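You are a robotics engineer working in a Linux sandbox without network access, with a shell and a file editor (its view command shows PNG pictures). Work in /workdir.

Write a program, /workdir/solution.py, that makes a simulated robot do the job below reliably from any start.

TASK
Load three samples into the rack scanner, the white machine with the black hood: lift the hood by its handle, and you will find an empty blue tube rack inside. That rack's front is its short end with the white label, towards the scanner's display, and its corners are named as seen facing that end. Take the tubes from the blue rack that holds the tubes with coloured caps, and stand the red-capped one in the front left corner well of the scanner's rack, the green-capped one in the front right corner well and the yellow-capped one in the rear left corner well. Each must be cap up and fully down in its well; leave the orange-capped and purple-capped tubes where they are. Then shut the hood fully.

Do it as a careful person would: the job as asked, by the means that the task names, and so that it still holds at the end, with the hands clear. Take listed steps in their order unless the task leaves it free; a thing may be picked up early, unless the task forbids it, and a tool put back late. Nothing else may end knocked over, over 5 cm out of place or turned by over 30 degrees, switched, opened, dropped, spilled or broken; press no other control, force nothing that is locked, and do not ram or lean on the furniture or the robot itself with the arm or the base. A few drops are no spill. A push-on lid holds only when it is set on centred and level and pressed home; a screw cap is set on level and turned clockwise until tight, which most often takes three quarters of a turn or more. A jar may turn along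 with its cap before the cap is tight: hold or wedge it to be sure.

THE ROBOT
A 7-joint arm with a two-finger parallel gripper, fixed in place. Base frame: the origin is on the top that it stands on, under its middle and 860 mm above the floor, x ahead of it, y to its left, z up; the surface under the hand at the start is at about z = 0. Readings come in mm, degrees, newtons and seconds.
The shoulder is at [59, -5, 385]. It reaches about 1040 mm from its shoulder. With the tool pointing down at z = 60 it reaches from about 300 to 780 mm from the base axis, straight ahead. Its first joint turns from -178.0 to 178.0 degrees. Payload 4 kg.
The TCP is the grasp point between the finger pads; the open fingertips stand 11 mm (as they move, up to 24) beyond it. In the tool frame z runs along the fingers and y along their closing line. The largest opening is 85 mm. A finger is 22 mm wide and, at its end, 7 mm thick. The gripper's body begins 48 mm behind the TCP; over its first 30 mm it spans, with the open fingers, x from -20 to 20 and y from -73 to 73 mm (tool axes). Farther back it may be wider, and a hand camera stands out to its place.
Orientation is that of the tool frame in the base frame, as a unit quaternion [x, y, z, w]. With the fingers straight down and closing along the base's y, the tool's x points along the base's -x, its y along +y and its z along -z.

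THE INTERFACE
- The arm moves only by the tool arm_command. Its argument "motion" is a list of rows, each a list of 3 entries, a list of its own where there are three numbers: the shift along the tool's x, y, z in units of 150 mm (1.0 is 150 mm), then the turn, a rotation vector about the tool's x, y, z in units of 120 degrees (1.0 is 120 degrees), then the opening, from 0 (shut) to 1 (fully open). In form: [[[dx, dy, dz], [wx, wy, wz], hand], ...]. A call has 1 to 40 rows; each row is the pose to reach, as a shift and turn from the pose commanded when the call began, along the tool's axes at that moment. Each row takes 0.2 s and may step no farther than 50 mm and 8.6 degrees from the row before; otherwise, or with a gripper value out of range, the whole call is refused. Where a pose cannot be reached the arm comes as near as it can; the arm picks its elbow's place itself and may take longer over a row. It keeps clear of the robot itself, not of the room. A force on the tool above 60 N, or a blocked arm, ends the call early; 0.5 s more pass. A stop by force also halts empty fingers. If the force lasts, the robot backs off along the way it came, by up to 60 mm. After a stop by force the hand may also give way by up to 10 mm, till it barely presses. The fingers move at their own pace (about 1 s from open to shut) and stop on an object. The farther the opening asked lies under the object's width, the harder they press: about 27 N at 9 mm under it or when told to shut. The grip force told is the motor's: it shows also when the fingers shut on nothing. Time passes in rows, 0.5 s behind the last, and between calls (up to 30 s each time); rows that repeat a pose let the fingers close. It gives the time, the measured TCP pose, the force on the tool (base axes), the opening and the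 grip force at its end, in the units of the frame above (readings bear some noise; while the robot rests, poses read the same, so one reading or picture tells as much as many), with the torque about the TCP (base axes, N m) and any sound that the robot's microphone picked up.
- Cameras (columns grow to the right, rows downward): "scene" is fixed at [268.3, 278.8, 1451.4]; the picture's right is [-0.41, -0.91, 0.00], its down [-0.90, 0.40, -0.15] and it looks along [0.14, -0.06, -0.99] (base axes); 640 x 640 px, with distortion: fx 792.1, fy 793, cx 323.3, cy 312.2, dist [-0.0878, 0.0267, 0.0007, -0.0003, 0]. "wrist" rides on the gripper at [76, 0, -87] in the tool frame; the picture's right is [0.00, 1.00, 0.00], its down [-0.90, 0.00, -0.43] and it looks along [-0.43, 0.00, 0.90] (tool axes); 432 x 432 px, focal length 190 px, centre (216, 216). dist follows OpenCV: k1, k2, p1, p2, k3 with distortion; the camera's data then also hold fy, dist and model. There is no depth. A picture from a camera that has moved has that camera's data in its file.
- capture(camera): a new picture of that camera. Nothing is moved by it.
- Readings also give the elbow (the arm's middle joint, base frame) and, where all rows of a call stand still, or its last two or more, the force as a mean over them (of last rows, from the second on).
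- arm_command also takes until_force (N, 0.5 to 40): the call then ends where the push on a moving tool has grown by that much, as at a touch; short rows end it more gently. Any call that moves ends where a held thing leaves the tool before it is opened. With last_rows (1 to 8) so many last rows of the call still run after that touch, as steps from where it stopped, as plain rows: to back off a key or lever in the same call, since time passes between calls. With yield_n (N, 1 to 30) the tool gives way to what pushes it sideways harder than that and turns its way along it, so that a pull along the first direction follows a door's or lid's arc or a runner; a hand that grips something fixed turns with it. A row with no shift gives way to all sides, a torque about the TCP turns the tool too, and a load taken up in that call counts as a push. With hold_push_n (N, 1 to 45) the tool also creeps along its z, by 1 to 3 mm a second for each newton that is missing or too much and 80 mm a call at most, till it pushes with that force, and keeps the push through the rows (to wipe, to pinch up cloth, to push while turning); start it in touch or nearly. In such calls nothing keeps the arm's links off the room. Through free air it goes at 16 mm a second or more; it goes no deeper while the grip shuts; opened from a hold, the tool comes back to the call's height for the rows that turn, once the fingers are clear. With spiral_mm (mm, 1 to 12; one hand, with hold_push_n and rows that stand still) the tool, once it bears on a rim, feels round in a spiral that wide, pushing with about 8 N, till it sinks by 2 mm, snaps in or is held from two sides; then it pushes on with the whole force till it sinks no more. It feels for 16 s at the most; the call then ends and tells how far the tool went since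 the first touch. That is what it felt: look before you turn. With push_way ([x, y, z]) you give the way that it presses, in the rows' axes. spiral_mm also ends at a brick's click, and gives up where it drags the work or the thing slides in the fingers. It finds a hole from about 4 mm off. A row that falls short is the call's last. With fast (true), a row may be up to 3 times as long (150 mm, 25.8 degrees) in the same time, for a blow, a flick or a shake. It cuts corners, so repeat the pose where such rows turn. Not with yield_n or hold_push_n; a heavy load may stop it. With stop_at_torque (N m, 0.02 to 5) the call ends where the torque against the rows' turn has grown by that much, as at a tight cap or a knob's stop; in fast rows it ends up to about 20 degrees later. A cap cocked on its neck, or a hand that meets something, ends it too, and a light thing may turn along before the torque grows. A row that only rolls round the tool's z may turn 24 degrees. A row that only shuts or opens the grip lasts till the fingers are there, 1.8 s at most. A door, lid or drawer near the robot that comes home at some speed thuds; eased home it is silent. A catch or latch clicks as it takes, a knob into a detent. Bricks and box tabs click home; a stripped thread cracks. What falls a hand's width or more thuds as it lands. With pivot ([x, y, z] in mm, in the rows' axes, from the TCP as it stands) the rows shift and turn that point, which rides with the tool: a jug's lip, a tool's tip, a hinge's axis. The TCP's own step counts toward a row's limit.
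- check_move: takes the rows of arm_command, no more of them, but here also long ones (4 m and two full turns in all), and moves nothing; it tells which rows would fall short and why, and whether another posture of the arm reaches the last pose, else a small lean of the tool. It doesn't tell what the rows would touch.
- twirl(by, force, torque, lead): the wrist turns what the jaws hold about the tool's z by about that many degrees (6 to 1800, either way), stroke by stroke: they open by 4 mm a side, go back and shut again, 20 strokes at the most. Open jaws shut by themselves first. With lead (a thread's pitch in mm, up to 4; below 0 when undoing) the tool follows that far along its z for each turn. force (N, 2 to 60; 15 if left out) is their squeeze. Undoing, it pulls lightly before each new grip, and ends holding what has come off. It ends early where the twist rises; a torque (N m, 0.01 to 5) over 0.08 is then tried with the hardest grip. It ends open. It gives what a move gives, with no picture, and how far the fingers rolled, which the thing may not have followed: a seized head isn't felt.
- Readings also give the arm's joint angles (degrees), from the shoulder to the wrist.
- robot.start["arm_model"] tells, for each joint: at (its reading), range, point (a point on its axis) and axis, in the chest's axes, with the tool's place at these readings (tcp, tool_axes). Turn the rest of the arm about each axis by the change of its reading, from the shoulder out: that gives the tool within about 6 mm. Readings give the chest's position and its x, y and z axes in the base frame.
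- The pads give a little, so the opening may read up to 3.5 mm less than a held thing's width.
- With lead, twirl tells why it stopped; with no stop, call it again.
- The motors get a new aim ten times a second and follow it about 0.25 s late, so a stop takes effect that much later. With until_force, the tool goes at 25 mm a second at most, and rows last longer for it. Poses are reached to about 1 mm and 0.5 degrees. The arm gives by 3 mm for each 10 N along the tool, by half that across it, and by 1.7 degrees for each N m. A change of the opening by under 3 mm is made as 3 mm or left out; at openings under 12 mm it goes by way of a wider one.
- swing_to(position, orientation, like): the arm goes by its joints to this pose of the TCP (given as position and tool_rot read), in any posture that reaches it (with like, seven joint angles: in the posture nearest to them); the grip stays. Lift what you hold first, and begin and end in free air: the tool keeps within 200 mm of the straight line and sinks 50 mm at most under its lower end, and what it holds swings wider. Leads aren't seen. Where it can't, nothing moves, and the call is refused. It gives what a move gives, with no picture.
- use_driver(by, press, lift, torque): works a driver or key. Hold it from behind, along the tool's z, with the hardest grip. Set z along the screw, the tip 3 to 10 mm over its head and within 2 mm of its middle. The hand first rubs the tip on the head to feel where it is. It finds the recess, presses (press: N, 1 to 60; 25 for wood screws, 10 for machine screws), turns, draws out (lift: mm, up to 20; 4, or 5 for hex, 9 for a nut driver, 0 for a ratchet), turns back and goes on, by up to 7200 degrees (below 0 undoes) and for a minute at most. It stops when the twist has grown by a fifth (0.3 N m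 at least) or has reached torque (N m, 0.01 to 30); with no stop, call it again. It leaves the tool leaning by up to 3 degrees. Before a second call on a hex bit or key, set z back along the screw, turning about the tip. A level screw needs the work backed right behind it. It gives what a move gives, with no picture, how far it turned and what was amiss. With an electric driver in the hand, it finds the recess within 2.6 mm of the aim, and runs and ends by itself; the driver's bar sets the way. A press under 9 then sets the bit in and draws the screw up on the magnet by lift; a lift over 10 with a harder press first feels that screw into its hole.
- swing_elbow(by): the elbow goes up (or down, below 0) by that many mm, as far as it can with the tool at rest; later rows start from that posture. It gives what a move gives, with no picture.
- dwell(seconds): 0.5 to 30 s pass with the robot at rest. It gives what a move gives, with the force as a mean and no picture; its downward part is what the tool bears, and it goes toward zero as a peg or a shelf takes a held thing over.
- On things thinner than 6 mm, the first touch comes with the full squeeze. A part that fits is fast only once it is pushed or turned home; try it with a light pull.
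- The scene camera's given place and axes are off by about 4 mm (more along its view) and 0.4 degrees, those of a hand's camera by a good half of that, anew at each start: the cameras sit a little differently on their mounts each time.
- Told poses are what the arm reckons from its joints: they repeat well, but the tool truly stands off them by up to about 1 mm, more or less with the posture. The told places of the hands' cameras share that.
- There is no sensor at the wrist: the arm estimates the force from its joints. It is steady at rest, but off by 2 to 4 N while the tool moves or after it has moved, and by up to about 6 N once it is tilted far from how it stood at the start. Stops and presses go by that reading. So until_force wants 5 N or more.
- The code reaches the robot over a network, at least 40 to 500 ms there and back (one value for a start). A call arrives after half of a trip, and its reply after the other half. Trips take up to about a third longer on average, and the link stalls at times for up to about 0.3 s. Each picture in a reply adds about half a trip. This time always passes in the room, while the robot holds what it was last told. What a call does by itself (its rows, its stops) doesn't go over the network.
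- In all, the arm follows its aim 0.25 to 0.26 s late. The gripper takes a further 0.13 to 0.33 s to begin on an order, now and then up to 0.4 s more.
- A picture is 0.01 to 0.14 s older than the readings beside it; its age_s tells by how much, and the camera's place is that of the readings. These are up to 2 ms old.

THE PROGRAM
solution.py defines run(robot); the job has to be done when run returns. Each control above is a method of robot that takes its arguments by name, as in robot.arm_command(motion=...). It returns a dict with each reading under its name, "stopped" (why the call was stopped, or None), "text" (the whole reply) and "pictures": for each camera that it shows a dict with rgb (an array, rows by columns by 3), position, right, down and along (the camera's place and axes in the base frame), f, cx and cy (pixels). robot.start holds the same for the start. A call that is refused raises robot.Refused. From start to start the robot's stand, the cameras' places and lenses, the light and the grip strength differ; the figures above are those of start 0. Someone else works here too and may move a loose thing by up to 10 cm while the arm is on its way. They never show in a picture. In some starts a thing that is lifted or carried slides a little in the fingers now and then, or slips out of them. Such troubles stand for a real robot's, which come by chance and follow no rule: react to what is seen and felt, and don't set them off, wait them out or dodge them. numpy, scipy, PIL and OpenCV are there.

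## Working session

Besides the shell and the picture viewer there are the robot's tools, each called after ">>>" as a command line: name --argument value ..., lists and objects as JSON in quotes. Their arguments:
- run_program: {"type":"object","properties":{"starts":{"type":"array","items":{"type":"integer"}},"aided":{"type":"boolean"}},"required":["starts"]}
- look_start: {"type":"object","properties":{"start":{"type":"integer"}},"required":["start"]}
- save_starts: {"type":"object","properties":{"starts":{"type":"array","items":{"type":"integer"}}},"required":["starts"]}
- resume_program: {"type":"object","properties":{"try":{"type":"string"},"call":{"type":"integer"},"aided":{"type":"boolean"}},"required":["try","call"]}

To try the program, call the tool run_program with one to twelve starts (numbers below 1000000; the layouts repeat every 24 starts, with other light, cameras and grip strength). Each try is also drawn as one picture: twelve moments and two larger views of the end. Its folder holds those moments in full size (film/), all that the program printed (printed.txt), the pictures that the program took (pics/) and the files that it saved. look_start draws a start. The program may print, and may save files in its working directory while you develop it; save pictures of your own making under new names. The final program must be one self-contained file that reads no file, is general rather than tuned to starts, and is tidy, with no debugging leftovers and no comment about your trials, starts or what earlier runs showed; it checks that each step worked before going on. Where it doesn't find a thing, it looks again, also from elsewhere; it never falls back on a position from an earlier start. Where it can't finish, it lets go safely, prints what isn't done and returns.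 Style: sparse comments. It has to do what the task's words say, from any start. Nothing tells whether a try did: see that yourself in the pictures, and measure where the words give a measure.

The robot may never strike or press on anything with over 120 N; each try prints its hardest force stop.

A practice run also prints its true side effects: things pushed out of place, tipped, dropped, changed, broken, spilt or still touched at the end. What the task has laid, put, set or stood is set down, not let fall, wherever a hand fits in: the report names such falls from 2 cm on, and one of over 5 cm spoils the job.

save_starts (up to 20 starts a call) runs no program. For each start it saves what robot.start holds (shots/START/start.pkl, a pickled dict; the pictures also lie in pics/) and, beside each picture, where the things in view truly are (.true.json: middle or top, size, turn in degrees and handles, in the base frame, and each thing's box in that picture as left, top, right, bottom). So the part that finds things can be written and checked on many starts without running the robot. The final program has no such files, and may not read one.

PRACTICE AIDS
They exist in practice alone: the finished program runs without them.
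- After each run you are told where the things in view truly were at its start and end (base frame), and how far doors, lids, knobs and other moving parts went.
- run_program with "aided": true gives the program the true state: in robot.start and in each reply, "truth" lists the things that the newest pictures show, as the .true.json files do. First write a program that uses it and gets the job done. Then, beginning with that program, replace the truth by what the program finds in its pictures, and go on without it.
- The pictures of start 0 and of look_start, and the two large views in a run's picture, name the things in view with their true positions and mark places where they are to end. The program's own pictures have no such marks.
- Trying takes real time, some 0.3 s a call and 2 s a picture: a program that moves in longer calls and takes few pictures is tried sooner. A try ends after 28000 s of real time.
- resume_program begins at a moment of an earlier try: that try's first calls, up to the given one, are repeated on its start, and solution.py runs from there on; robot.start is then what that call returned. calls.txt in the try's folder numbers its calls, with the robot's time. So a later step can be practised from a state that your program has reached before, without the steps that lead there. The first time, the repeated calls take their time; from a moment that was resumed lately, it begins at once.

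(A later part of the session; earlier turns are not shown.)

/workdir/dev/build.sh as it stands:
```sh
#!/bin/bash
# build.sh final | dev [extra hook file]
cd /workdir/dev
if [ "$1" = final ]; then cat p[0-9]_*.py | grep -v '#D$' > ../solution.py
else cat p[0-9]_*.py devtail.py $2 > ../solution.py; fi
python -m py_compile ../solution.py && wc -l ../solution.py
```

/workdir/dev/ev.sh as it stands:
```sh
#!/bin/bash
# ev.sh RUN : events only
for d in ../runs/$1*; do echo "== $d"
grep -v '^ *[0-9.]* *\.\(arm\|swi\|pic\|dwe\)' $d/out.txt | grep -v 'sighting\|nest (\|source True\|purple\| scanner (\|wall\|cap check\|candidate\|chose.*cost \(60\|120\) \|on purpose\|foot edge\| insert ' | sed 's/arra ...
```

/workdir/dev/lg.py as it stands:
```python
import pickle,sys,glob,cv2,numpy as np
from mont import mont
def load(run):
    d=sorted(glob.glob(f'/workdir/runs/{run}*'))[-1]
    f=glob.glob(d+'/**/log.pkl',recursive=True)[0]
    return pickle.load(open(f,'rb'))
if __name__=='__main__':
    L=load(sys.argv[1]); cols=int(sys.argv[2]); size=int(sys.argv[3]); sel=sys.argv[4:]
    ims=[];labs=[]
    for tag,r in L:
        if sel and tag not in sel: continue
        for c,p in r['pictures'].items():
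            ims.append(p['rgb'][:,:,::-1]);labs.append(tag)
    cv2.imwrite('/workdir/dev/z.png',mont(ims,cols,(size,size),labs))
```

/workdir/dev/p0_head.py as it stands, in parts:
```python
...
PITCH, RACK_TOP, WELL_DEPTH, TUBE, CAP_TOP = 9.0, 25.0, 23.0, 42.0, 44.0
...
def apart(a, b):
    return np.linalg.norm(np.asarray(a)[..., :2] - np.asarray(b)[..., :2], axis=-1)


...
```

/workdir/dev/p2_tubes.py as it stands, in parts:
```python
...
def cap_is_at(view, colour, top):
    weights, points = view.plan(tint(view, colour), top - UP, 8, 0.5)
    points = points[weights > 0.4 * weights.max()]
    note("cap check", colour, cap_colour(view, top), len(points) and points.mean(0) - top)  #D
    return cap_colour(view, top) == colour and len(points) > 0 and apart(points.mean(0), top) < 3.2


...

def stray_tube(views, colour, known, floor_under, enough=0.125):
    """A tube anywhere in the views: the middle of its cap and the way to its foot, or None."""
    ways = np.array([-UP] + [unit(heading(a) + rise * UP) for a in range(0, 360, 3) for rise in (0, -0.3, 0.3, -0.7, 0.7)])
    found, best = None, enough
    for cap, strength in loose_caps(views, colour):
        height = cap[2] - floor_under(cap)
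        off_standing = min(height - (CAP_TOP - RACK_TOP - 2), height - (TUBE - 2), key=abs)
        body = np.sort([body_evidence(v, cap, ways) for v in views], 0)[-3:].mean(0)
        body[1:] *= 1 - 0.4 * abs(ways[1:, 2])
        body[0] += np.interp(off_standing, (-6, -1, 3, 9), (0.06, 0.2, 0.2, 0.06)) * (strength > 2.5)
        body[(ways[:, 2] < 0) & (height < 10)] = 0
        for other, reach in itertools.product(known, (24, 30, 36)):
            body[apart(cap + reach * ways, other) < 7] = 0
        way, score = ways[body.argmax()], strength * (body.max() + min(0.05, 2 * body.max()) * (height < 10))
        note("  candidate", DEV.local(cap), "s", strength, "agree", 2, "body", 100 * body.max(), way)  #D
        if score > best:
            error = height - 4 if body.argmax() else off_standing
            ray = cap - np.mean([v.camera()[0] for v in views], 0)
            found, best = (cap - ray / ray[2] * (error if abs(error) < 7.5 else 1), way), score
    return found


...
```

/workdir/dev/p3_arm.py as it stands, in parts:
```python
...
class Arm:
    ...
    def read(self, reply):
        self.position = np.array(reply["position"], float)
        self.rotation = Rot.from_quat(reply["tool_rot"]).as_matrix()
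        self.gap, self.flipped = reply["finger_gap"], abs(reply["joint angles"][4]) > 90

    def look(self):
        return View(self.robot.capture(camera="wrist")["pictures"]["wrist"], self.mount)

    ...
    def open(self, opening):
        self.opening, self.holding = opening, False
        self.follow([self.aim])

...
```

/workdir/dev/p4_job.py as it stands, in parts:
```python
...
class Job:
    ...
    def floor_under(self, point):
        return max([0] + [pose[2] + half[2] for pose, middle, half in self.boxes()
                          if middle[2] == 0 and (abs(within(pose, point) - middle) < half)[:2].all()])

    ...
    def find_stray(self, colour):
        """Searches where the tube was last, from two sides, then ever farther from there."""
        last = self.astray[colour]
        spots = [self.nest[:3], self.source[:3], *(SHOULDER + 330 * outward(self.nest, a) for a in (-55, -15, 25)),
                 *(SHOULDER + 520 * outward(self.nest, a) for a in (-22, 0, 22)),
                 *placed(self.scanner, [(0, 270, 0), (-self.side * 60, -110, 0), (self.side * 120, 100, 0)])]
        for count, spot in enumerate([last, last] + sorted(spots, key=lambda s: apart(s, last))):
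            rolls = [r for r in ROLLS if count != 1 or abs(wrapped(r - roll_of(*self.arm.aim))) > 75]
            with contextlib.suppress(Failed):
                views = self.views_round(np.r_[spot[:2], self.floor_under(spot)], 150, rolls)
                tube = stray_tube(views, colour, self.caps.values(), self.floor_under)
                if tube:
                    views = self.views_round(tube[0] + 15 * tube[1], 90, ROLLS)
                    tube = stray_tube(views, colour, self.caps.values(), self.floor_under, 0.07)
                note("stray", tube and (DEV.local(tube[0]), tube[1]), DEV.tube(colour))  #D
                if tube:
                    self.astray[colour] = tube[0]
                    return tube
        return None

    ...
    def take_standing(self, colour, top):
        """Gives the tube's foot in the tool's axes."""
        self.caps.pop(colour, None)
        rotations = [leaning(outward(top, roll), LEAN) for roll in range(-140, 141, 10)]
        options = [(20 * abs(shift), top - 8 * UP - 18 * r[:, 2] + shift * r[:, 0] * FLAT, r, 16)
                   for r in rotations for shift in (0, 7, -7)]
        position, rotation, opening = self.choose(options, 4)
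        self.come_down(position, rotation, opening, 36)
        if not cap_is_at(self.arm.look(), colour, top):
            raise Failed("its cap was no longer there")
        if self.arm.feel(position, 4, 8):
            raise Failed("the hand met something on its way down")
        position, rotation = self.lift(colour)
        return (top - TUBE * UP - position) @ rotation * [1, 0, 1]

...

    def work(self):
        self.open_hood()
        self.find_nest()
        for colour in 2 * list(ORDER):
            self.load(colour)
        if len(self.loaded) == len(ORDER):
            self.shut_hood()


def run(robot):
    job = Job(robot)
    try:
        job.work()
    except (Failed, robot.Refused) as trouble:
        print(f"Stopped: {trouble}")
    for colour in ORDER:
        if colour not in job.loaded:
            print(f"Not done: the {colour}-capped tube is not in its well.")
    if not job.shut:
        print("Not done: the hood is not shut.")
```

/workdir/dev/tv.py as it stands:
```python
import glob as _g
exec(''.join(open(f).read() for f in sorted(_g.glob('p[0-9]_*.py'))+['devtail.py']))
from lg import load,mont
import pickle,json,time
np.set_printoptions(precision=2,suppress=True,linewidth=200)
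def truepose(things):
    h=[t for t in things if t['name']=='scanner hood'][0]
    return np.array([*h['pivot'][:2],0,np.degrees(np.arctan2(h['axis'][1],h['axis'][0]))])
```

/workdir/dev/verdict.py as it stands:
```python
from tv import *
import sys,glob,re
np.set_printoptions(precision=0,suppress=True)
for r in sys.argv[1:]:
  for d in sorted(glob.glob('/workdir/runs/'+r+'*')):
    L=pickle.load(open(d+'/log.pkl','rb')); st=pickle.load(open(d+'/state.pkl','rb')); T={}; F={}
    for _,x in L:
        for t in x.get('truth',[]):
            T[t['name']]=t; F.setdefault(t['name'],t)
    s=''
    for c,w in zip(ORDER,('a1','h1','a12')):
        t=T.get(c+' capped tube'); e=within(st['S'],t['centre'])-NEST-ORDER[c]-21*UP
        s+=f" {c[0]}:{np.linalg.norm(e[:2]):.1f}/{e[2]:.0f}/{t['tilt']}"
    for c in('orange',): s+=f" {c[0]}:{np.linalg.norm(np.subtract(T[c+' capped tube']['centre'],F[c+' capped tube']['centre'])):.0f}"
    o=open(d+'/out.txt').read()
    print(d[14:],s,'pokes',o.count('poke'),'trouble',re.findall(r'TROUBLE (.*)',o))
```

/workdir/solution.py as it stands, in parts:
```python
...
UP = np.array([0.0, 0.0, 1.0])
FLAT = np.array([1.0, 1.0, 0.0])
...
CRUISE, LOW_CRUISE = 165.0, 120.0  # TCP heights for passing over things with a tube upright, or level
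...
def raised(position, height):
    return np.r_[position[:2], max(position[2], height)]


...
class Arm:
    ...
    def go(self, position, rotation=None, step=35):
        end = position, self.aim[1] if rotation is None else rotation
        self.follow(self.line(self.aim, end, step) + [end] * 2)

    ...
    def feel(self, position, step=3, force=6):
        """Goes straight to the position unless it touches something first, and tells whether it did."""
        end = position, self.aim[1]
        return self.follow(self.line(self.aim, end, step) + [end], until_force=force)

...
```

```bash
cd /workdir/dev; python - <<'E'
s=open('p2_tubes.py').read()
s=s.replace("""        height = cap[2] - floor_under(cap)
""","""        floor = floor_under(cap)
        height = cap[2] - floor
""")
s=s.replace("body[1:] *= 1 - 0.4 * abs(ways[1:, 2])\n","body[1:] *= (1 - 0.4 * abs(ways[1:, 2])) * (floor == 0 or height < TUBE - 6)\n")
open('p2_tubes.py','w').write(s)
E
python groups.py BAD,FALSE 016 017 019 022 023 2>&1 | tail -22; (cat drops.py; echo 'SEED, DROP, KINDS = 5, list(ORDER), ["source","carry","carry","carry","carry","edge","nest"]') > h.py; ./build.sh dev h.py
```

```text
016_start3 17x4 yellow FALSE d0 [ -0.7  98.2 103. ] [-0.16  0.99  0.  ]
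016_start5 147x4 green FALSE d0 [-19.1 140.4 102.9] [-0.64 -0.52  0.57]
016_start5 156x4 green FALSE d0 [-18.8 139.8 102.9] [-0.66 -0.48  0.57]
016_start5 206x3 red BAD d358 [-166.2   75.7    4. ] tilt 89 err [ 4.4 19.9  6. ] da 57
016_start8 13x4 yellow FALSE d0 [-400.   -51.4   28.4] [ 0.54 -0.84  0.  ]
016_start8 51x4 red BAD d186 [-399.5  -60.1   35. ] tilt 56 err [-4.4  1.8 13.5] da 41
016_start8 81x4 red BAD d228 [-399.5  -60.1   35. ] tilt 56 err [-2.4  3.   6.5] da 31
016_start8 81x4 yellow FALSE d0 [-400.4  -51.5   28.4] [-0.98 -0.21  0.  ]
016_start8 85x3 yellow FALSE d0 [-399.9  -51.    28.4] [ 0.87 -0.5   0.  ]
019_start21 17x4 yellow FALSE d0 [-265.3   98.8    4. ] [ 0.63 -0.78  0.  ]
019_start21 26x4 yellow FALSE d0 [-265.    98.7    4. ] [ 0.59 -0.81  0.  ]
023_start25 13x4 red BAD d226 [-375.  -36.   19.] tilt 0 err [ -9.5 -18.7  20.5] da 0
023_start27 109x4 yellow FALSE d0 [ 22.5  32.4 103. ] [0.74 0.6  0.29]
023_start34 13x4 red BAD d235 [-273.  124.    4.] tilt 89 err [ 227.2 -116.5   37. ] da -37
023_start34 25x4 yellow FALSE d0 [-275.3  114.8    4. ] [-0.97  0.26  0.  ]
Counter({'ok0': 473, 'ok': 185, 'MISS': 27, 'FALSE': 10, 'BAD': 5})
1298 ../solution.py
```

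>>> run_program --starts '[33,49,100,35,28]' --aided true

```text
start 33: the program ran to its end; ended at 1389 s after 1010 calls; force stops 0; side effects: none; picture: runs/024_start33/film.png
truly, at the start (base frame, mm): scanner hood middle [581.0, 338.0, 113.0], turned to -0.0 degrees (shut 0.0, open 100.0); yellow capped tube middle [365.0, -60.0, 21.0], turned -135.0 degrees; green capped tube middle [346.0, -79.0, 21.0], turned -135.0 degrees
truly, at the end (base frame, mm): scanner hood middle [677.0, 242.0, 162.0], turned to 100.0 degrees (shut 0.0, open 100.0); red capped tube middle [567.0, 398.0, 95.0], turned 108.0 degrees; empty rack well a1 top [567.0, 398.0, 76.0], turned -135.0 degrees; empty rack well a12 top [637.0, 327.0, 76.0], turned -135.0 degrees; green capped tube middle [522.0, 353.0, 95.0], turned -72.0 degrees; empty rack well h1 top [522.0, 353.0, 76.0], turned -135.0 degrees; tube cap middle [522.0, 353.0, 116.0], turned -72.0 degrees; empty tube rack middle [580.0, 340.0, 87.0], turned -135.0 degrees; tube cap middle [522.0, 280.0, 40.0], turned 13.0 degrees; tube cap middle [567.0, 398.0, 116.0], turned 108.0 degrees; rack scanner middle [580.0, 340.0, 43.0], turned -135.0 degrees; tube reader middle [417.0, 205.0, 31.0], turned -135.0 degrees; tube reader cord middle [562.0, 73.0, 7.0]; rack scanner cord middle [717.0, 174.0, 9.0]; window sponge middle [489.0, 1.0, 16.0]; rack scanner plug middle [784.0, 108.0, 72.0], turned -135.0 degrees
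truly, parts that move: scanner hood turns from 0 (shut) to 100 (open) degrees: -0 at the start, -0 to 100 on the way, 100 at the end; scan key slides from 0 (shut) to 2 (open) mm: -0 at the start, -0 to -0 on the way, -0 at the end; clear key slides from 0 (shut) to 2 (open) mm: -0 at the start, -0 to -0 on the way, -0 at the end
Not done: the yellow-capped tube is not in its well.
Not done: the hood is not shut.

start 49: the program ran to its end; ended at 631 s after 358 calls; force stops 0; side effects: none; picture: runs/024_start49/film.png
truly, at the start (base frame, mm): scanner hood middle [750.0, -122.0, 113.0], turned to -0.0 degrees (shut 0.0, open 100.0); red capped tube middle [351.0, -251.0, 21.0], turned 180.0 degrees; yellow capped tube middle [315.0, -251.0, 21.0], turned 180.0 degrees; green capped tube middle [288.0, -251.0, 21.0], turned 180.0 degrees; stored tube middle [284.0, -516.0, 376.0], turned 180.0 degrees; stored tube middle [275.0, -516.0, 376.0], turned -45.0 degrees; stored tube middle [266.0, -516.0, 376.0], turned 90.0 degrees; stored tube middle [462.0, -516.0, 376.0], turned 45.0 degrees; stored tube middle [284.0, -525.0, 376.0], turned -135.0 degrees; stored tube middle [257.0, -516.0, 376.0], turned -135.0 degrees; stored tube middle [471.0, -516.0, 376.0], turned -90.0 degrees; stored tube middle [248.0, -516.0, 376.0], turned 0.0 degrees; stored tube middle [462.0, -525.0, 376.0], turned 90.0 degrees; stored tube middle [284.0, -534.0, 376.0], turned -90.0 degrees; stored tube middle [239.0, -516.0, 376.0], turned 135.0 degrees; stored tube middle [471.0, -525.0, 376.0], turned -45.0 degrees
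truly, at the end (base frame, mm): scanner hood middle [750.0, -122.0, 113.0], turned to -0.0 degrees (shut 0.0, open 100.0); rack scanner middle [750.0, -120.0, 43.0], turned 180.0 degrees; tube reader middle [540.0, -100.0, 31.0], turned 180.0 degrees; rack scanner cord middle [730.0, -334.0, 9.0]; tube reader cord middle [549.0, -296.0, 7.0]; rack scanner plug middle [730.0, -428.0, 72.0], turned 180.0 degrees
truly, parts that move: scanner hood turns from 0 (shut) to 100 (open) degrees: -0 at the start, -0 to 100 on the way, -0 at the end; scan key slides from 0 (shut) to 2 (open) mm: -0 at the start, -0 to -0 on the way, -0 at the end; clear key slides from 0 (shut) to 2 (open) mm: -0 at the start, -0 to -0 on the way, -0 at the end

start 100: the program ran to its end; ended at 360 s after 202 calls; force stops 0; side effects: none; picture: runs/024_start100/film.png
truly, at the start (base frame, mm): scanner hood middle [122.0, 750.0, 113.0], turned to -0.0 degrees (shut 0.0, open 100.0); empty rack well h1 top [71.0, 718.0, 76.0], turned -90.0 degrees
truly, at the end (base frame, mm): scanner hood middle [122.0, 750.0, 113.0], turned to -0.0 degrees (shut 0.0, open 100.0); rack scanner middle [120.0, 750.0, 43.0], turned -90.0 degrees; tube reader middle [100.0, 540.0, 31.0], turned -90.0 degrees; rack scanner cord middle [334.0, 730.0, 9.0]; tube reader cord middle [296.0, 549.0, 7.0]; rack scanner plug middle [428.0, 730.0, 72.0], turned -90.0 degrees; window sponge middle [300.0, 440.0, 16.0]
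truly, parts that move: scanner hood turns from 0 (shut) to 100 (open) degrees: -0 at the start, -0 to 100 on the way, -0 at the end; scan key slides from 0 (shut) to 2 (open) mm: -0 at the start, -0 to -0 on the way, -0 at the end; clear key slides from 0 (shut) to 2 (open) mm: -0 at the start, -0 to -0 on the way, -0 at the end

start 35: the program ran to its end; ended at 568 s after 293 calls; force stops 0; side effects: none; picture: runs/024_start35/film.png
truly, at the start (base frame, mm): scanner hood middle [616.0, 374.0, 113.0], turned to -0.0 degrees (shut 0.0, open 100.0); red capped tube middle [426.0, 1.0, 21.0], turned -135.0 degrees; yellow capped tube middle [400.0, -25.0, 21.0], turned -135.0 degrees; green capped tube middle [381.0, -44.0, 21.0], turned -135.0 degrees; empty rack well h1 top [558.0, 388.0, 76.0], turned -135.0 degrees; stored tube middle [528.0, -273.0, 376.0], turned -45.0 degrees; sample rack middle [578.0, -292.0, 366.0], turned -135.0 degrees; sample tube middle [566.0, -234.0, 233.0], turned -135.0 degrees; sample tube middle [560.0, -241.0, 233.0], turned -135.0 degrees; sample tube middle [553.0, -247.0, 233.0], turned -135.0 degrees; sample tube middle [547.0, -254.0, 233.0], turned -135.0 degrees; sample tube middle [541.0, -260.0, 233.0], turned -135.0 degrees; stored tube middle [637.0, -162.0, 233.0], turned 135.0 degrees; sample tube middle [534.0, -266.0, 233.0], turned -135.0 degrees; stored tube middle [644.0, -156.0, 233.0], turned 0.0 degrees; sample tube middle [528.0, -273.0, 233.0], turned -135.0 degrees
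truly, at the end (base frame, mm): scanner hood middle [616.0, 374.0, 113.0], turned to -0.0 degrees (shut 0.0, open 100.0); rack scanner middle [615.0, 375.0, 43.0], turned -135.0 degrees; tube reader middle [453.0, 241.0, 31.0], turned -135.0 degrees; rack scanner cord middle [752.0, 210.0, 9.0]; tube reader cord middle [598.0, 108.0, 7.0]; rack scanner plug middle [819.0, 143.0, 72.0], turned -135.0 degrees; window sponge middle [523.0, 28.0, 16.0]
truly, parts that move: scanner hood turns from 0 (shut) to 100 (open) degrees: -0 at the start, -0 to 100 on the way, -0 at the end; scan key slides from 0 (shut) to 2 (open) mm: -0 at the start, -0 to -0 on the way, -0 at the end; clear key slides from 0 (shut) to 2 (open) mm: -0 at the start, -0 to -0 on the way, -0 at the end

start 28: the program ran to its end; ended at 529 s after 286 calls; force stops 0; side effects: none; picture: runs/024_start28/film.png
truly, at the start (base frame, mm): scanner hood middle [122.0, 750.0, 113.0], turned to -0.0 degrees (shut 0.0, open 100.0); empty rack well h1 top [71.0, 718.0, 76.0], turned -90.0 degrees; tube reader middle [100.0, 540.0, 31.0], turned -90.0 degrees
truly, at the end (base frame, mm): scanner hood middle [122.0, 750.0, 113.0], turned to -0.0 degrees (shut 0.0, open 100.0); rack scanner middle [120.0, 750.0, 43.0], turned -90.0 degrees; tube reader middle [100.0, 540.0, 31.0], turned -90.0 degrees; rack scanner cord middle [334.0, 730.0, 9.0]; tube reader cord middle [296.0, 549.0, 7.0]; rack scanner plug middle [428.0, 730.0, 72.0], turned -90.0 degrees; window sponge middle [300.0, 440.0, 16.0]
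truly, parts that move: scanner hood turns from 0 (shut) to 100 (open) degrees: -0 at the start, -0 to 100 on the way, -0 at the end; scan key slides from 0 (shut) to 2 (open) mm: -0 at the start, -0 to -0 on the way, -0 at the end; clear key slides from 0 (shut) to 2 (open) mm: -0 at the start, -0 to -0 on the way, -0 at the end
```

```bash
cd /workdir/dev; python verdict.py 024; ./ev.sh 024_start33 | grep -v -e candidate -e poke | cut -c1-190 | tail -90
```

```text
024_start100  r:1.6/0/0 g:1.6/0/0 y:1.6/0/0 o:1 pokes 3 trouble ['dropped on purpose [-310.4   -9.9  161.4]', 'dropped on purpose [-389.8  -28.2  160.7]', 'dropped on purpose [ 23.6  47.2 159.9]']
024_start28  r:0.7/0/0 g:0.7/0/0 y:0.7/0/0 o:0 pokes 4 trouble ['dropped on purpose [ -1.4  91.7 162.9]', 'the hand met something on its way down [-146.7   83.6   32.4]', 'dropped on purpose [-208.7   29.1  157.7]', 'it slipped out of the fingers [-260.5    8.3  159.5]']
024_start33  r:1.1/0/0 g:0.6/0/0 y:123.9/-76/0 o:0 pokes 2 trouble ['dropped on purpose [-41.2  90.9 163.5]', 'dropped on purpose [-297.3  -21.3  155.9]', 'dropped on purpose [-75.1  91.8 164.5]', 'its cap was no longer there [-93.9  88.8  87.6]', 'its cap was no longer there [-94.   89.7  87. ]', 'its cap was no longer there [-94.   89.2  87. ]', 'its cap was no longer there [-94.6  88.7  87. ]', 'its cap was no longer there [-94.6  89.5  87.4]', 'its cap was no longer there [-94.5  89.1  87.6]', 'its cap was no longer there [-94.1  89.   87.4]', 'its cap was no longer there [-94.1  89.7  87.2]', 'its cap was no longer there [-94.5  89.9  87.8]', 'its cap was no longer there [-94.   88.8  87.4]', 'its cap was no longer there [-94.   89.6  87.9]', 'its cap was no longer there [-94.5  89.2  87.3]', 'its cap was no longer there [-94.4  89.9  87.4]',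 'its cap was no longer there [-94.5  89.3  88. ]', 'its cap was no longer there [-94.   89.3  87.7]', 'its cap was no longer there [-94.5  89.4  87.5]', 'its cap was no longer there [-94.3  89.4  87.2]', 'its cap was no longer there [-94.   89.3  87.8]', 'its cap was no longer there [-94.5  89.   87.4]', 'its cap was no longer there [-94.8  89.7  87.6]', 'its cap was no longer there [-94.3  89.4  87.6]', 'its cap was no longer there [-94.2  89.2  87.8]', 'its cap was no longer there [-93.8  89.   87.2]', 'its cap was no longer there [-94.7  89.4  86.9]', 'its cap was no longer there [-94.1  89.   87.5]', 'its cap was no longer there [-93.9  89.5  87.2]', 'its cap was no longer there [-94.7  89.4  87.4]', 'its cap was no longer there [-93.6  89.5  87.6]', 'its cap was no longer there [-94.5  89.6  87.7]', 'its cap was no longer there [-94.5  89.   88. ]', 'its cap was no longer there [-94.4  89.7  87.7]', 'its cap was no longer there [-94.7  89.3  87.1]', 'its cap was no longer there [-94.1  89.6  87.2]', 'its cap was no longer there [-94.3  89.7  87.3]', 'its cap was no longer there [-94.4  89.2  87.6]', 'its cap was no longer there [-94.8  89.2  86.9]', 'its cap was no longer there [-94.3  89.2  87.1]', 'its cap was no longer there [-94.9  89.5  87.3]', 'its cap was no longer there [-95.   90.4  87.4]']
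024_start35  r:1.0/0/0 g:0.6/0/0 y:1.0/0/0 o:1 pokes 7 trouble ['dropped on purpose [-256.9    6.2  157.6]', 'dropped on purpose [-229.    13.   156.7]', 'dropped on purpose [ 19.2  53.4 160.7]']
024_start49  r:1.6/0/0 g:1.6/0/0 y:0.7/0/0 o:2 pokes 3 trouble ['dropped on purpose [-201.7   33.8  159.2]', 'dropped on purpose [-463.2  -34.9  109.8]', 'it slipped out of the fingers [-328.   -15.6  159.1]', 'it slipped out of the fingers [-314.7   78.3  119.7]', 'the hand met something on its way down [-273.1  139.3   35.2]']
 582.3 stray -82.5 88.4 40.  -0. -0. -1. 'true' -82.7 88.4 19.  13.0 0
 582.3 chose -93.9 89. 51.4 roll 10.21 cost 140 282.09 crowd 3.53 16 tilt 15.0
 587.8 TROUBLE its cap was no longer there -94. 88.8 87.4
 609.6 stray -82.5 88.8 40.  -0. -0. -1. 'true' -82.7 88.4 19.  13.0 0
 609.6 chose -93.9 89.5 51.4 roll 10.21 cost 140 280.0 crowd 3.45 16 tilt 15.0
 615.2 TROUBLE its cap was no longer there -94. 89.6 87.9
 637.1 stray -82.8 88.7 40.  -0. -0. -1. 'true' -82.7 88.4 19.  13.0 0
 637.1 chose -94.2 89.3 51.4 roll 10.21 cost 140 272.31 crowd 3.19 16 tilt 15.0
 642.6 TROUBLE its cap was no longer there -94.5 89.2 87.3
 664.7 stray -82.6 89.  40.  -0. -0. -1. 'true' -82.7 88.4 19.  13.0 0
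 664.7 chose -94. 89.7 51.4 roll 10.21 cost 140 278.09 crowd 3.39 16 tilt 15.0
 670.2 TROUBLE its cap was no longer there -94.4 89.9 87.4
 692.3 stray -82.6 88.7 40.  -0. -0. -1. 'true' -82.7 88.4 19.  13.0 0
 692.3 chose -94. 89.3 51.4 roll 10.21 cost 140 277.38 crowd 3.37 16 tilt 15.0
 698.0 TROUBLE its cap was no longer there -94.5 89.3 88. 
 720.4 stray -82.6 88.8 40.  -0. -0. -1. 'true' -82.7 88.4 19.  13.0 0
 720.4 chose -94. 89.4 51.4 roll 10.21 cost 140 279.46 crowd 3.44 16 tilt 15.0
 726.0 TROUBLE its cap was no longer there -94. 89.3 87.7
 747.9 stray -82.9 88.8 40.  -0. -0. -1. 'true' -82.7 88.4 19.  13.0 0
 747.9 chose -94.3 89.4 51.4 roll 10.21 cost 140 268.88 crowd 3.08 16 tilt 15.0
 753.7 TROUBLE its cap was no longer there -94.5 89.4 87.5
 775.6 stray -82.9 88.8 40.  -0. -0. -1. 'true' -82.7 88.4 19.  13.0 0
 775.6 chose -94.3 89.5 51.4 roll 10.21 cost 140 269.8 crowd 3.11 16 tilt 15.0
 781.2 TROUBLE its cap was no longer there -94.3 89.4 87.2
 803.2 stray -82.8 88.4 40.  -0. -0. -1. 'true' -82.7 88.4 19.  13.0 0
 803.2 chose -94.2 89.1 51.4 roll 10.21 cost 140 273.85 crowd 3.25 16 tilt 15.0
 808.9 TROUBLE its cap was no longer there -94. 89.3 87.8
 830.9 stray -82.7 88.9 40.  -0. -0. -1. 'true' -82.7 88.4 19.  13.0 0
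 830.9 chose -94.1 89.6 51.4 roll 10.21 cost 140 274.19 crowd 3.26 16 tilt 15.0
 836.5 TROUBLE its cap was no longer there -94.5 89. 87.4
 858.2 stray -82.9 89.  40.  -0. -0. -1. 'true' -82.7 88.4 19.  13.0 0
 858.2 chose -94.3 89.6 51.4 roll 10.21 cost 140 269.74 crowd 3.11 16 tilt 15.0
 863.6 TROUBLE its cap was no longer there -94.8 89.7 87.6
 885.7 stray -82.9 88.7 40.  -0. -0. -1. 'true' -82.7 88.4 19.  13.0 0
 885.7 chose -94.3 89.3 51.4 roll 10.21 cost 140 270.85 crowd 3.14 16 tilt 15.0
 891.4 TROUBLE its cap was no longer there -94.3 89.4 87.6
 913.2 stray -82.6 88.6 40.  -0. -0. -1. 'true' -82.7 88.4 19.  13.0 0
 913.2 chose -94. 89.2 51.4 roll 10.21 cost 140 277.38 crowd 3.37 16 tilt 15.0
 918.8 TROUBLE its cap was no longer there -94.2 89.2 87.8
 940.8 stray -82.2 88.6 40.  -0. -0. -1. 'true' -82.7 88.4 19.  13.0 0
 940.8 chose -93.6 89.2 51.4 roll 10.21 cost 140 289.4 crowd 3.77 16 tilt 15.0
 946.4 TROUBLE its cap was no longer there -93.8 89. 87.2
 968.1 stray -82.9 88.7 40.  -0. -0. -1. 'true' -82.7 88.4 19.  13.0 0
 968.1 chose -94.3 89.4 51.4 roll 10.21 cost 140 270.88 crowd 3.15 16 tilt 15.0
 973.6 TROUBLE its cap was no longer there -94.7 89.4 86.9
 995.3 stray -82.5 88.6 40.  -0. -0. -1. 'true' -82.7 88.4 19.  13.0 0
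 995.3 chose -93.9 89.2 51.4 roll 10.21 cost 140 280.88 crowd 3.48 16 tilt 15.0
1001.0 TROUBLE its cap was no longer there -94.1 89. 87.5
1023.0 stray -82.7 88.8 40.  -0. -0. -1. 'true' -82.7 88.4 19.  13.0 0
1023.0 chose -94.1 89.5 51.4 roll 10.21 cost 140 274.79 crowd 3.28 16 tilt 15.0
1028.5 TROUBLE its cap was no longer there -93.9 89.5 87.2
1050.7 stray -82.7 88.7 40.  -0. -0. -1. 'true' -82.7 88.4 19.  13.0 0
1050.7 chose -94.1 89.3 51.4 roll 10.21 cost 140 274.82 crowd 3.28 16 tilt 15.0
1056.3 TROUBLE its cap was no longer there -94.7 89.4 87.4
1078.3 stray -82.7 88.6 40.  -0. -0. -1. 'true' -82.7 88.4 19.  13.0 0
1078.3 chose -94.1 89.3 51.4 roll 10.21 cost 140 276.79 crowd 3.35 16 tilt 15.0
1083.8 TROUBLE its cap was no longer there -93.6 89.5 87.6
1105.7 stray -82.8 89.  40.  -0. -0. -1. 'true' -82.7 88.4 19.  13.0 0
1105.7 chose -94.2 89.6 51.4 roll 10.21 cost 140 271.16 crowd 3.15 16 tilt 15.0
1111.2 TROUBLE its cap was no longer there -94.5 89.6 87.7
1133.4 stray -82.7 88.6 40.  -0. -0. -1. 'true' -82.7 88.4 19.  13.0 0
1133.4 chose -94.1 89.3 51.4 roll 10.21 cost 140 274.9 crowd 3.28 16 tilt 15.0
1139.1 TROUBLE its cap was no longer there -94.5 89. 88. 
1161.2 stray -82.9 89.  40.  -0. -0. -1. 'true' -82.7 88.4 19.  13.0 0
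1161.2 chose -94.3 89.7 51.4 roll 10.21 cost 140 270.64 crowd 3.14 16 tilt 15.0
1166.8 TROUBLE its cap was no longer there -94.4 89.7 87.7
1188.5 stray -82.7 88.7 40.  -0. -0. -1. 'true' -82.7 88.4 19.  13.0 0
1188.5 chose -94.1 89.4 51.4 roll 10.21 cost 140 274.34 crowd 3.26 16 tilt 15.0
1194.0 TROUBLE its cap was no longer there -94.7 89.3 87.1
1215.7 stray -82.7 88.5 40.  -0. -0. -1. 'true' -82.7 88.4 19.  13.0 0
1215.7 chose -94.1 89.2 51.4 roll 10.21 cost 140 276.24 crowd 3.33 16 tilt 15.0
1221.3 TROUBLE its cap was no longer there -94.1 89.6 87.2
1243.3 stray -82.7 89.1 40.  -0. -0. -1. 'true' -82.7 88.4 19.  13.0 0
1243.3 chose -94.1 89.7 51.4 roll 10.21 cost 140 273.75 crowd 3.24 16 tilt 15.0
1249.0 TROUBLE its cap was no longer there -94.3 89.7 87.3
1271.0 stray -82.7 88.6 40.  -0. -0. -1. 'true' -82.7 88.4 19.  13.0 0
1271.0 chose -94.1 89.3 51.4 roll 10.21 cost 140 275.62 crowd 3.31 16 tilt 15.0
1276.5 TROUBLE its cap was no longer there -94.4 89.2 87.6
1298.6 stray -82.9 88.5 40.  -0. -0. -1. 'true' -82.7 88.4 19.  13.0 0
1298.6 chose -94.3 89.2 51.4 roll 10.21 cost 140 269.27 crowd 3.09 16 tilt 15.0
1304.2 TROUBLE its cap was no longer there -94.8 89.2 86.9
1326.1 stray -82.9 88.5 40.  -0. -0. -1. 'true' -82.7 88.4 19.  13.0 0
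1326.1 chose -94.3 89.2 51.4 roll 10.21 cost 140 270.44 crowd 3.13 16 tilt 15.0
1331.8 TROUBLE its cap was no longer there -94.3 89.2 87.1
1353.8 stray -83.  88.8 40.  -0. -0. -1. 'true' -82.7 88.4 19.  13.0 0
1353.8 chose -94.4 89.5 51.4 roll 10.21 cost 140 267.69 crowd 3.04 16 tilt 15.0
1359.4 TROUBLE its cap was no longer there -94.9 89.5 87.3
1381.3 stray -82.7 89.3 40.  -0. -0. -1. 'true' -82.7 88.4 19.  13.0 0
1381.3 chose -94.1 89.9 51.4 roll 10.21 cost 140 274.27 crowd 3.26 16 tilt 15.0
1387.1 TROUBLE its cap was no longer there -95. 90.4 87.4
```

```bash
cd /workdir/dev; grep -B1 "cap check" ../runs/024_start33/out.txt | tail -8; cat zoom.py; cat ev.sh
```

```text
1331.8     .pic 335 wrist
1331.8 cap check yellow None [-1.2 -1.2 -1. ]
--
1359.4     .pic 343 wrist
1359.4 cap check yellow None [-1.4 -0.7 -1. ]
--
1387.1     .pic 351 wrist
1387.1 cap check yellow None [-1.3 -1.3 -1. ]
import sys
from lg import *
L=load(sys.argv[1]); cols=int(sys.argv[2]); size=int(sys.argv[3]); cx,cy,h=map(int,sys.argv[4].split(',')); sel=sys.argv[5:]
ims=[];labs=[]
for tag,r in L:
    if sel and not any(tag.startswith(s) for s in sel): continue
    for c,p in r['pictures'].items():
        if c!='wrist': continue
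        im=p['rgb'][cy-h:cy+h,cx-h:cx+h,::-1]
        ims.append((255*(im/255.)**0.7).astype(np.uint8));labs.append(tag)
cv2.imwrite('/workdir/dev/z.png',mont(ims,cols,(size,size),labs))
#!/bin/bash
# ev.sh RUN : events only
for d in ../runs/$1*; do echo "== $d"
grep -v '^ *[0-9.]* *\.\(arm\|swi\|pic\|dwe\)' $d/out.txt | grep -v 'sighting\|nest (\|source True\|purple\| scanner (\|wall\|cap check\|candidate\|chose.*cost \(60\|120\) \|on purpose\|foot edge\| insert ' | sed 's/array//g; s/  */ /g; s/[][(),]//g' | cut -c1-150; done
```

```bash
cd /workdir/dev; python zoom.py 024_start33 2 500 216,170,70 335 351
```

```text
(no output)
```

View /workdir/dev/z.png

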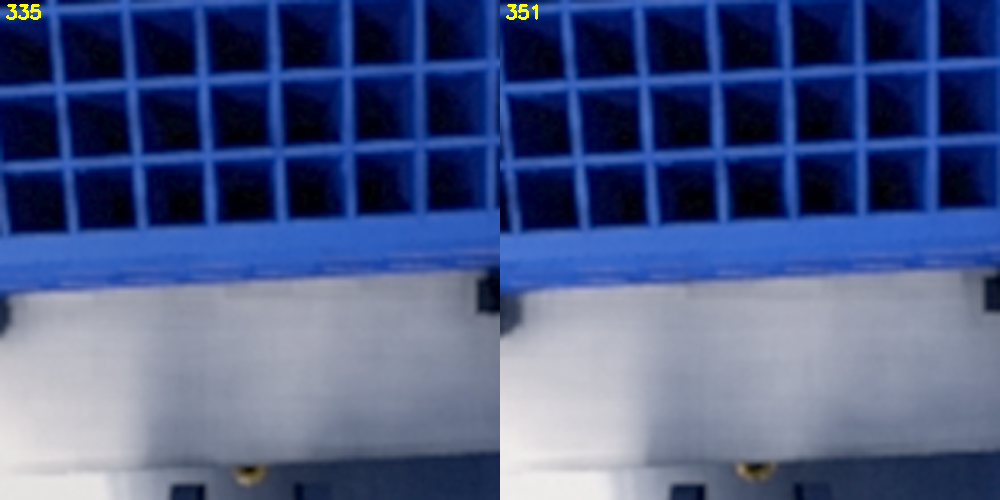

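```bash
cd /workdir/dev; python - <<'E'
s=open('p4_job.py').read()
s=s.replace("if not cap_is_at(self.arm.look(), colour, top):","if self.floor_under(top) and not cap_is_at(self.arm.look(), colour, top):")
s=s.replace("""        last = self.astray[colour]
        spots =""","""        last, others = self.astray[colour], [top for c, top in self.caps.items() if c != colour]
        spots =""")
s=s.replace("stray_tube(views, colour, self.caps.values(), self.floor_under","stray_tube(views, colour, others, self.floor_under")
open('p4_job.py','w').write(s)
s=open('p2_tubes.py').read()
s=s.replace("def stray_tube(views, colour, known, floor_under","def stray_tube(views, colour, others, floor_under")
s=s.replace("for other, reach in itertools.product(known, (24, 30, 36)):","for other, reach in itertools.product(others, (24, 30, 36)):")
s=s.replace("        if score > best:\n            error","        if score > best and all(apart(cap, other) > 5.5 or abs(cap[2] - other[2]) > 10 for other in others):\n            error")
open('p2_tubes.py','w').write(s)
E
python groups.py BAD,FALSE 016 017 019 022 023 024_start[1245] 024_start35 2>&1 | tail -22; ./ev.sh 024_start49 | cut -c1-130 | tail -50
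```

```text
016_start3 17x4 yellow FALSE d0 [ -0.7  98.2 103. ] [-0.16  0.99  0.  ]
016_start5 147x4 green FALSE d0 [-19.1 140.4 102.9] [-0.64 -0.52  0.57]
016_start5 156x4 green FALSE d0 [-18.8 139.8 102.9] [-0.66 -0.48  0.57]
016_start5 206x3 red BAD d358 [-166.2   75.7    4. ] tilt 89 err [ 4.4 19.9  6. ] da 57
016_start8 13x4 yellow FALSE d0 [-400.   -51.4   28.4] [ 0.54 -0.84  0.  ]
016_start8 17x3 yellow FALSE d0 [-399.7  -52.4   28.4] [ 0.87 -0.5   0.  ]
016_start8 26x3 yellow FALSE d0 [-399.8  -51.7   28.4] [ 0.89 -0.45  0.  ]
016_start8 51x4 red BAD d186 [-399.5  -60.1   35. ] tilt 56 err [-4.4  1.8 13.5] da 41
016_start8 81x4 red BAD d228 [-399.5  -60.1   35. ] tilt 56 err [-2.4  3.   6.5] da 31
016_start8 81x4 yellow FALSE d0 [-400.4  -51.5   28.4] [-0.98 -0.21  0.  ]
016_start8 85x3 yellow FALSE d0 [-399.9  -51.    28.4] [ 0.87 -0.5   0.  ]
019_start21 17x4 yellow FALSE d0 [-265.3   98.8    4. ] [ 0.63 -0.78  0.  ]
019_start21 26x4 yellow FALSE d0 [-265.    98.7    4. ] [ 0.59 -0.81  0.  ]
023_start25 13x4 red BAD d226 [-375.  -36.   19.] tilt 0 err [ -9.5 -18.7  20.5] da 0
023_start27 52x4 yellow FALSE d0 [-371.   -43.1    4. ] [-0.97 -0.26  0.  ]
023_start27 109x4 yellow FALSE d0 [ 22.5  32.4 103. ] [0.74 0.6  0.29]
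023_start34 25x4 yellow FALSE d0 [-275.3  114.8    4. ] [-0.97  0.26  0.  ]
023_start34 49x4 yellow FALSE d0 [-275.3  113.8    4. ] [-0.98  0.21  0.  ]
024_start100 27x4 green BAD d245 [-413.  -58.   29.] tilt 89 err [30.4  5.8 -0.2] da 86
024_start35 13x4 yellow FALSE d0 [-285.8    8.6    4. ] [-0.85  0.43  0.29]
Counter({'ok0': 702, 'ok': 226, 'MISS': 28, 'FALSE': 15, 'BAD': 5})
== ../runs/024_start49
 100.9 chose -395.2 -36.7 53.1 roll -90.7 cost 0 44.43 crowd 1.43 16 tilt 15.0
 117.4 DROP red carry -201.7 33.8 159.2
 138.1 stray -271.6 -44.5 4.  -0.4 0.9 0.  'true' -279. -24. 4. 18.0 89
 138.1 chose -274.1 -37.8 30.1 roll -38.78 cost -40.44 -33.91 crowd 0 18.0 tilt -20.0
 150.0 touch down 1.13
 170.1 poke 0. 0. -0.3 -0.2 sunk 13.83 of 13.53
 192.2 chose -457. -37.9 53.2 roll -110.74 cost 0 51.3 crowd 1.43 16 tilt 15.0
 205.7 DROP green source -463.2 -34.9 109.8
 225.1 stray -428.3 -54.9 28.8 -1.  -0.2 0.  'true' -449. -59. 29. -82.0 89
 225.1 chose -451. -58.5 52.6 roll 56.67 cost 12.0 68.81 crowd 0.0 18.0 tilt 0.0
 244.3 touch down 0.55
 286.1 stray -288.  224.3 4.  -1.  -0.1 0.  'true' -310. 222. 4. -87.0 89
 286.1 chose -295.1 223.9 30.1 roll 0.26 cost -50.0 -32.74 crowd 0 18.0 tilt -20.0
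 303.8 touch down 0.33
 322.3 poke 0. 0. 0.2 0.5 sunk 12.82 of 13.4
 344.9 chose -430.5 -36.3 52.9 roll -100.74 cost 0 46.55 crowd 1.43 16 tilt 15.0
 358.4 TROUBLE it slipped out of the fingers -328. -15.6 159.1
 378.2 stray -378.1 -62.5 4.  0.7 0.7 0.  'true' -363. -47. 4. -131.0 89
 378.2 chose -362.7 -45.4 27.7 roll -94.67 cost 23.19 34.78 crowd 0 18.0 tilt 0.0
 389.8 touch down 0.46
 398.2 TROUBLE it slipped out of the fingers -314.7 78.3 119.7
 419.7 stray -268.6 146.1 4.  -0.5 -0.9 0.  'true' -278. 125. 4. 153.0 89
 419.7 chose -271.8 139.7 30.1 roll 71.85 cost -5.32 26.36 crowd 0 18.0 tilt -20.0
 435.4 touch down 9.13
 435.4 TROUBLE the hand met something on its way down -273.1 139.3 35.2
 457.4 stray -268.  146.3 4.  -0.5 -0.9 0.  'true' -278. 125. 4. 153.0 89
 457.4 chose -286.7 129.4 24.7 roll 10.36 cost 111.61 135.05 crowd 0 49.24 tilt 0.0
 474.3 touch down 0.53
 502.0 stray -250.2 143.  4.  -0.9 -0.4 0.  'true' -271. 133. 4. 112.0 89
 502.0 chose -278.8 132. 28.4 roll 31.04 cost 67.3 98.36 crowd 0 18.0 tilt 4.0
 518.0 touch down 0.55
 556.4 stray -281.5 224.4 4.  -1.  -0.1 0.  'true' -304. 222. 4. 93.0 89
 556.4 chose -288.6 224. 30.1 roll 0.29 cost -50.0 -32.79 crowd 0 18.0 tilt -20.0
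 573.9 touch down 0.43
 592.1 poke 0. 0.  0.4 -0.3 sunk 14.09 of 13.68
 631.0 hood -1.4 0.9 1.  -0.1
```

```bash
cd /workdir/dev; python - <<'E'
s=open('p4_job.py').read()
s=s.replace('''    def work(self):
''','''    def let_go(self):
        """Lowers what the hand still holds till it rests on something, and draws the hand clear."""
        if self.arm.holding:
            self.arm.feel(self.arm.aim[0] * FLAT, 2)
            self.arm.open(self.arm.gap + 14)
        self.arm.go(raised(self.arm.aim[0] + 40 * UP, CRUISE), step=20)

    def work(self):
''')
s=s.replace('''        print(f"Stopped: {trouble}")
''','''        print(f"Stopped: {trouble}")
        with contextlib.suppress(Failed, robot.Refused):
            job.let_go()
''')
open('p4_job.py','w').write(s)
E
./build.sh final; cd ..; python -m pyflakes solution.py 2>&1 | head; awk 'length>120{print FILENAME": "FNR": "length}' solution.py; grep -n "note(\|DEV\|#D" solution.py; python - <<'E'
import ast,re
s=open('/workdir/solution.py').read()
t=ast.parse(s)
names=set()
for n in ast.walk(t):
    if isinstance(n,(ast.FunctionDef,ast.ClassDef)): names.add(n.name)
    if isinstance(n,ast.Name) and isinstance(n.ctx,ast.Store): names.add(n.id)
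    if isinstance(n,ast.Attribute) and isinstance(n.ctx,ast.Store): names.add(n.attr)
for n in sorted(names):
    if len(re.findall(r'\b'+n+r'\b',s))<2: print('unused',n)
for f in ast.walk(t):
    if isinstance(f,ast.FunctionDef):
        st={n.id for n in ast.walk(f) if isinstance(n,ast.Name) and isinstance(n.ctx,ast.Store)}|{a.arg for a in f.args.args}
        ld={n.id for n in ast.walk(f) if isinstance(n,ast.Name) and isinstance(n.ctx,ast.Load)}
        if st-ld-{'_','self','cls'}: print(f.name,st-ld)
E
```

```text
1162 ../solution.py
python3.13: No module named pyflakes
solution.py: 259: 123
solution.py: 266: 121
solution.py: 412: 123
solution.py: 439: 125
solution.py: 496: 129
solution.py: 517: 124
solution.py: 556: 127
solution.py: 834: 121
solution.py: 984: 127
marks {'eye'}
```

```bash
cd /workdir; for n in 259 266 412 439 496 517 556 834 984; do sed -n ${n}p solution.py; done
```

```text
        return np.vstack([long_walls, cross_walls]) + RACK_TOP * UP, normals, np.zeros(len(normals)), np.ones(len(normals))
            wells, rim = (np.median(view.sample(view.blue, placed(pose, row + np.eye(3)[k] * sign * d))) for d in (0, 6))
    ways = np.array([-UP] + [unit(heading(a) + rise * UP) for a in range(0, 360, 3) for rise in (0, -0.3, 0.3, -0.7, 0.7)])
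    return np.float32(cv2.morphologyEx(cv2.dilate(np.uint8(bench), np.ones((5, 5))), cv2.MORPH_CLOSE, np.ones((thin, thin))))
        angles = np.array([bearing(position - WRIST * rotation[:, 2] - SHOULDER), 40, 0, 80, 0, 60, roll_of(position, rotation)])
        return np.inf if angles is None else (np.maximum(25 - np.r_[self.slack(angles), abs(angles[5])], 0) ** 2).sum() / 10
        return abs(roll_of(*end) - roll_of(*start)) > 35 or (first is not None and last is not None and first[5] * last[5] < 0)
            if len(views) < 4 and not self.crowding(*pose, self.arm.opening, 15) and self.arm.joints.strain(*pose) < 100:
        wall = max(self.scanner[3] + np.arange(0, 360, 90), key=lambda a: self.clutter(placed(np.r_[middle, a], beside)).sum())
```

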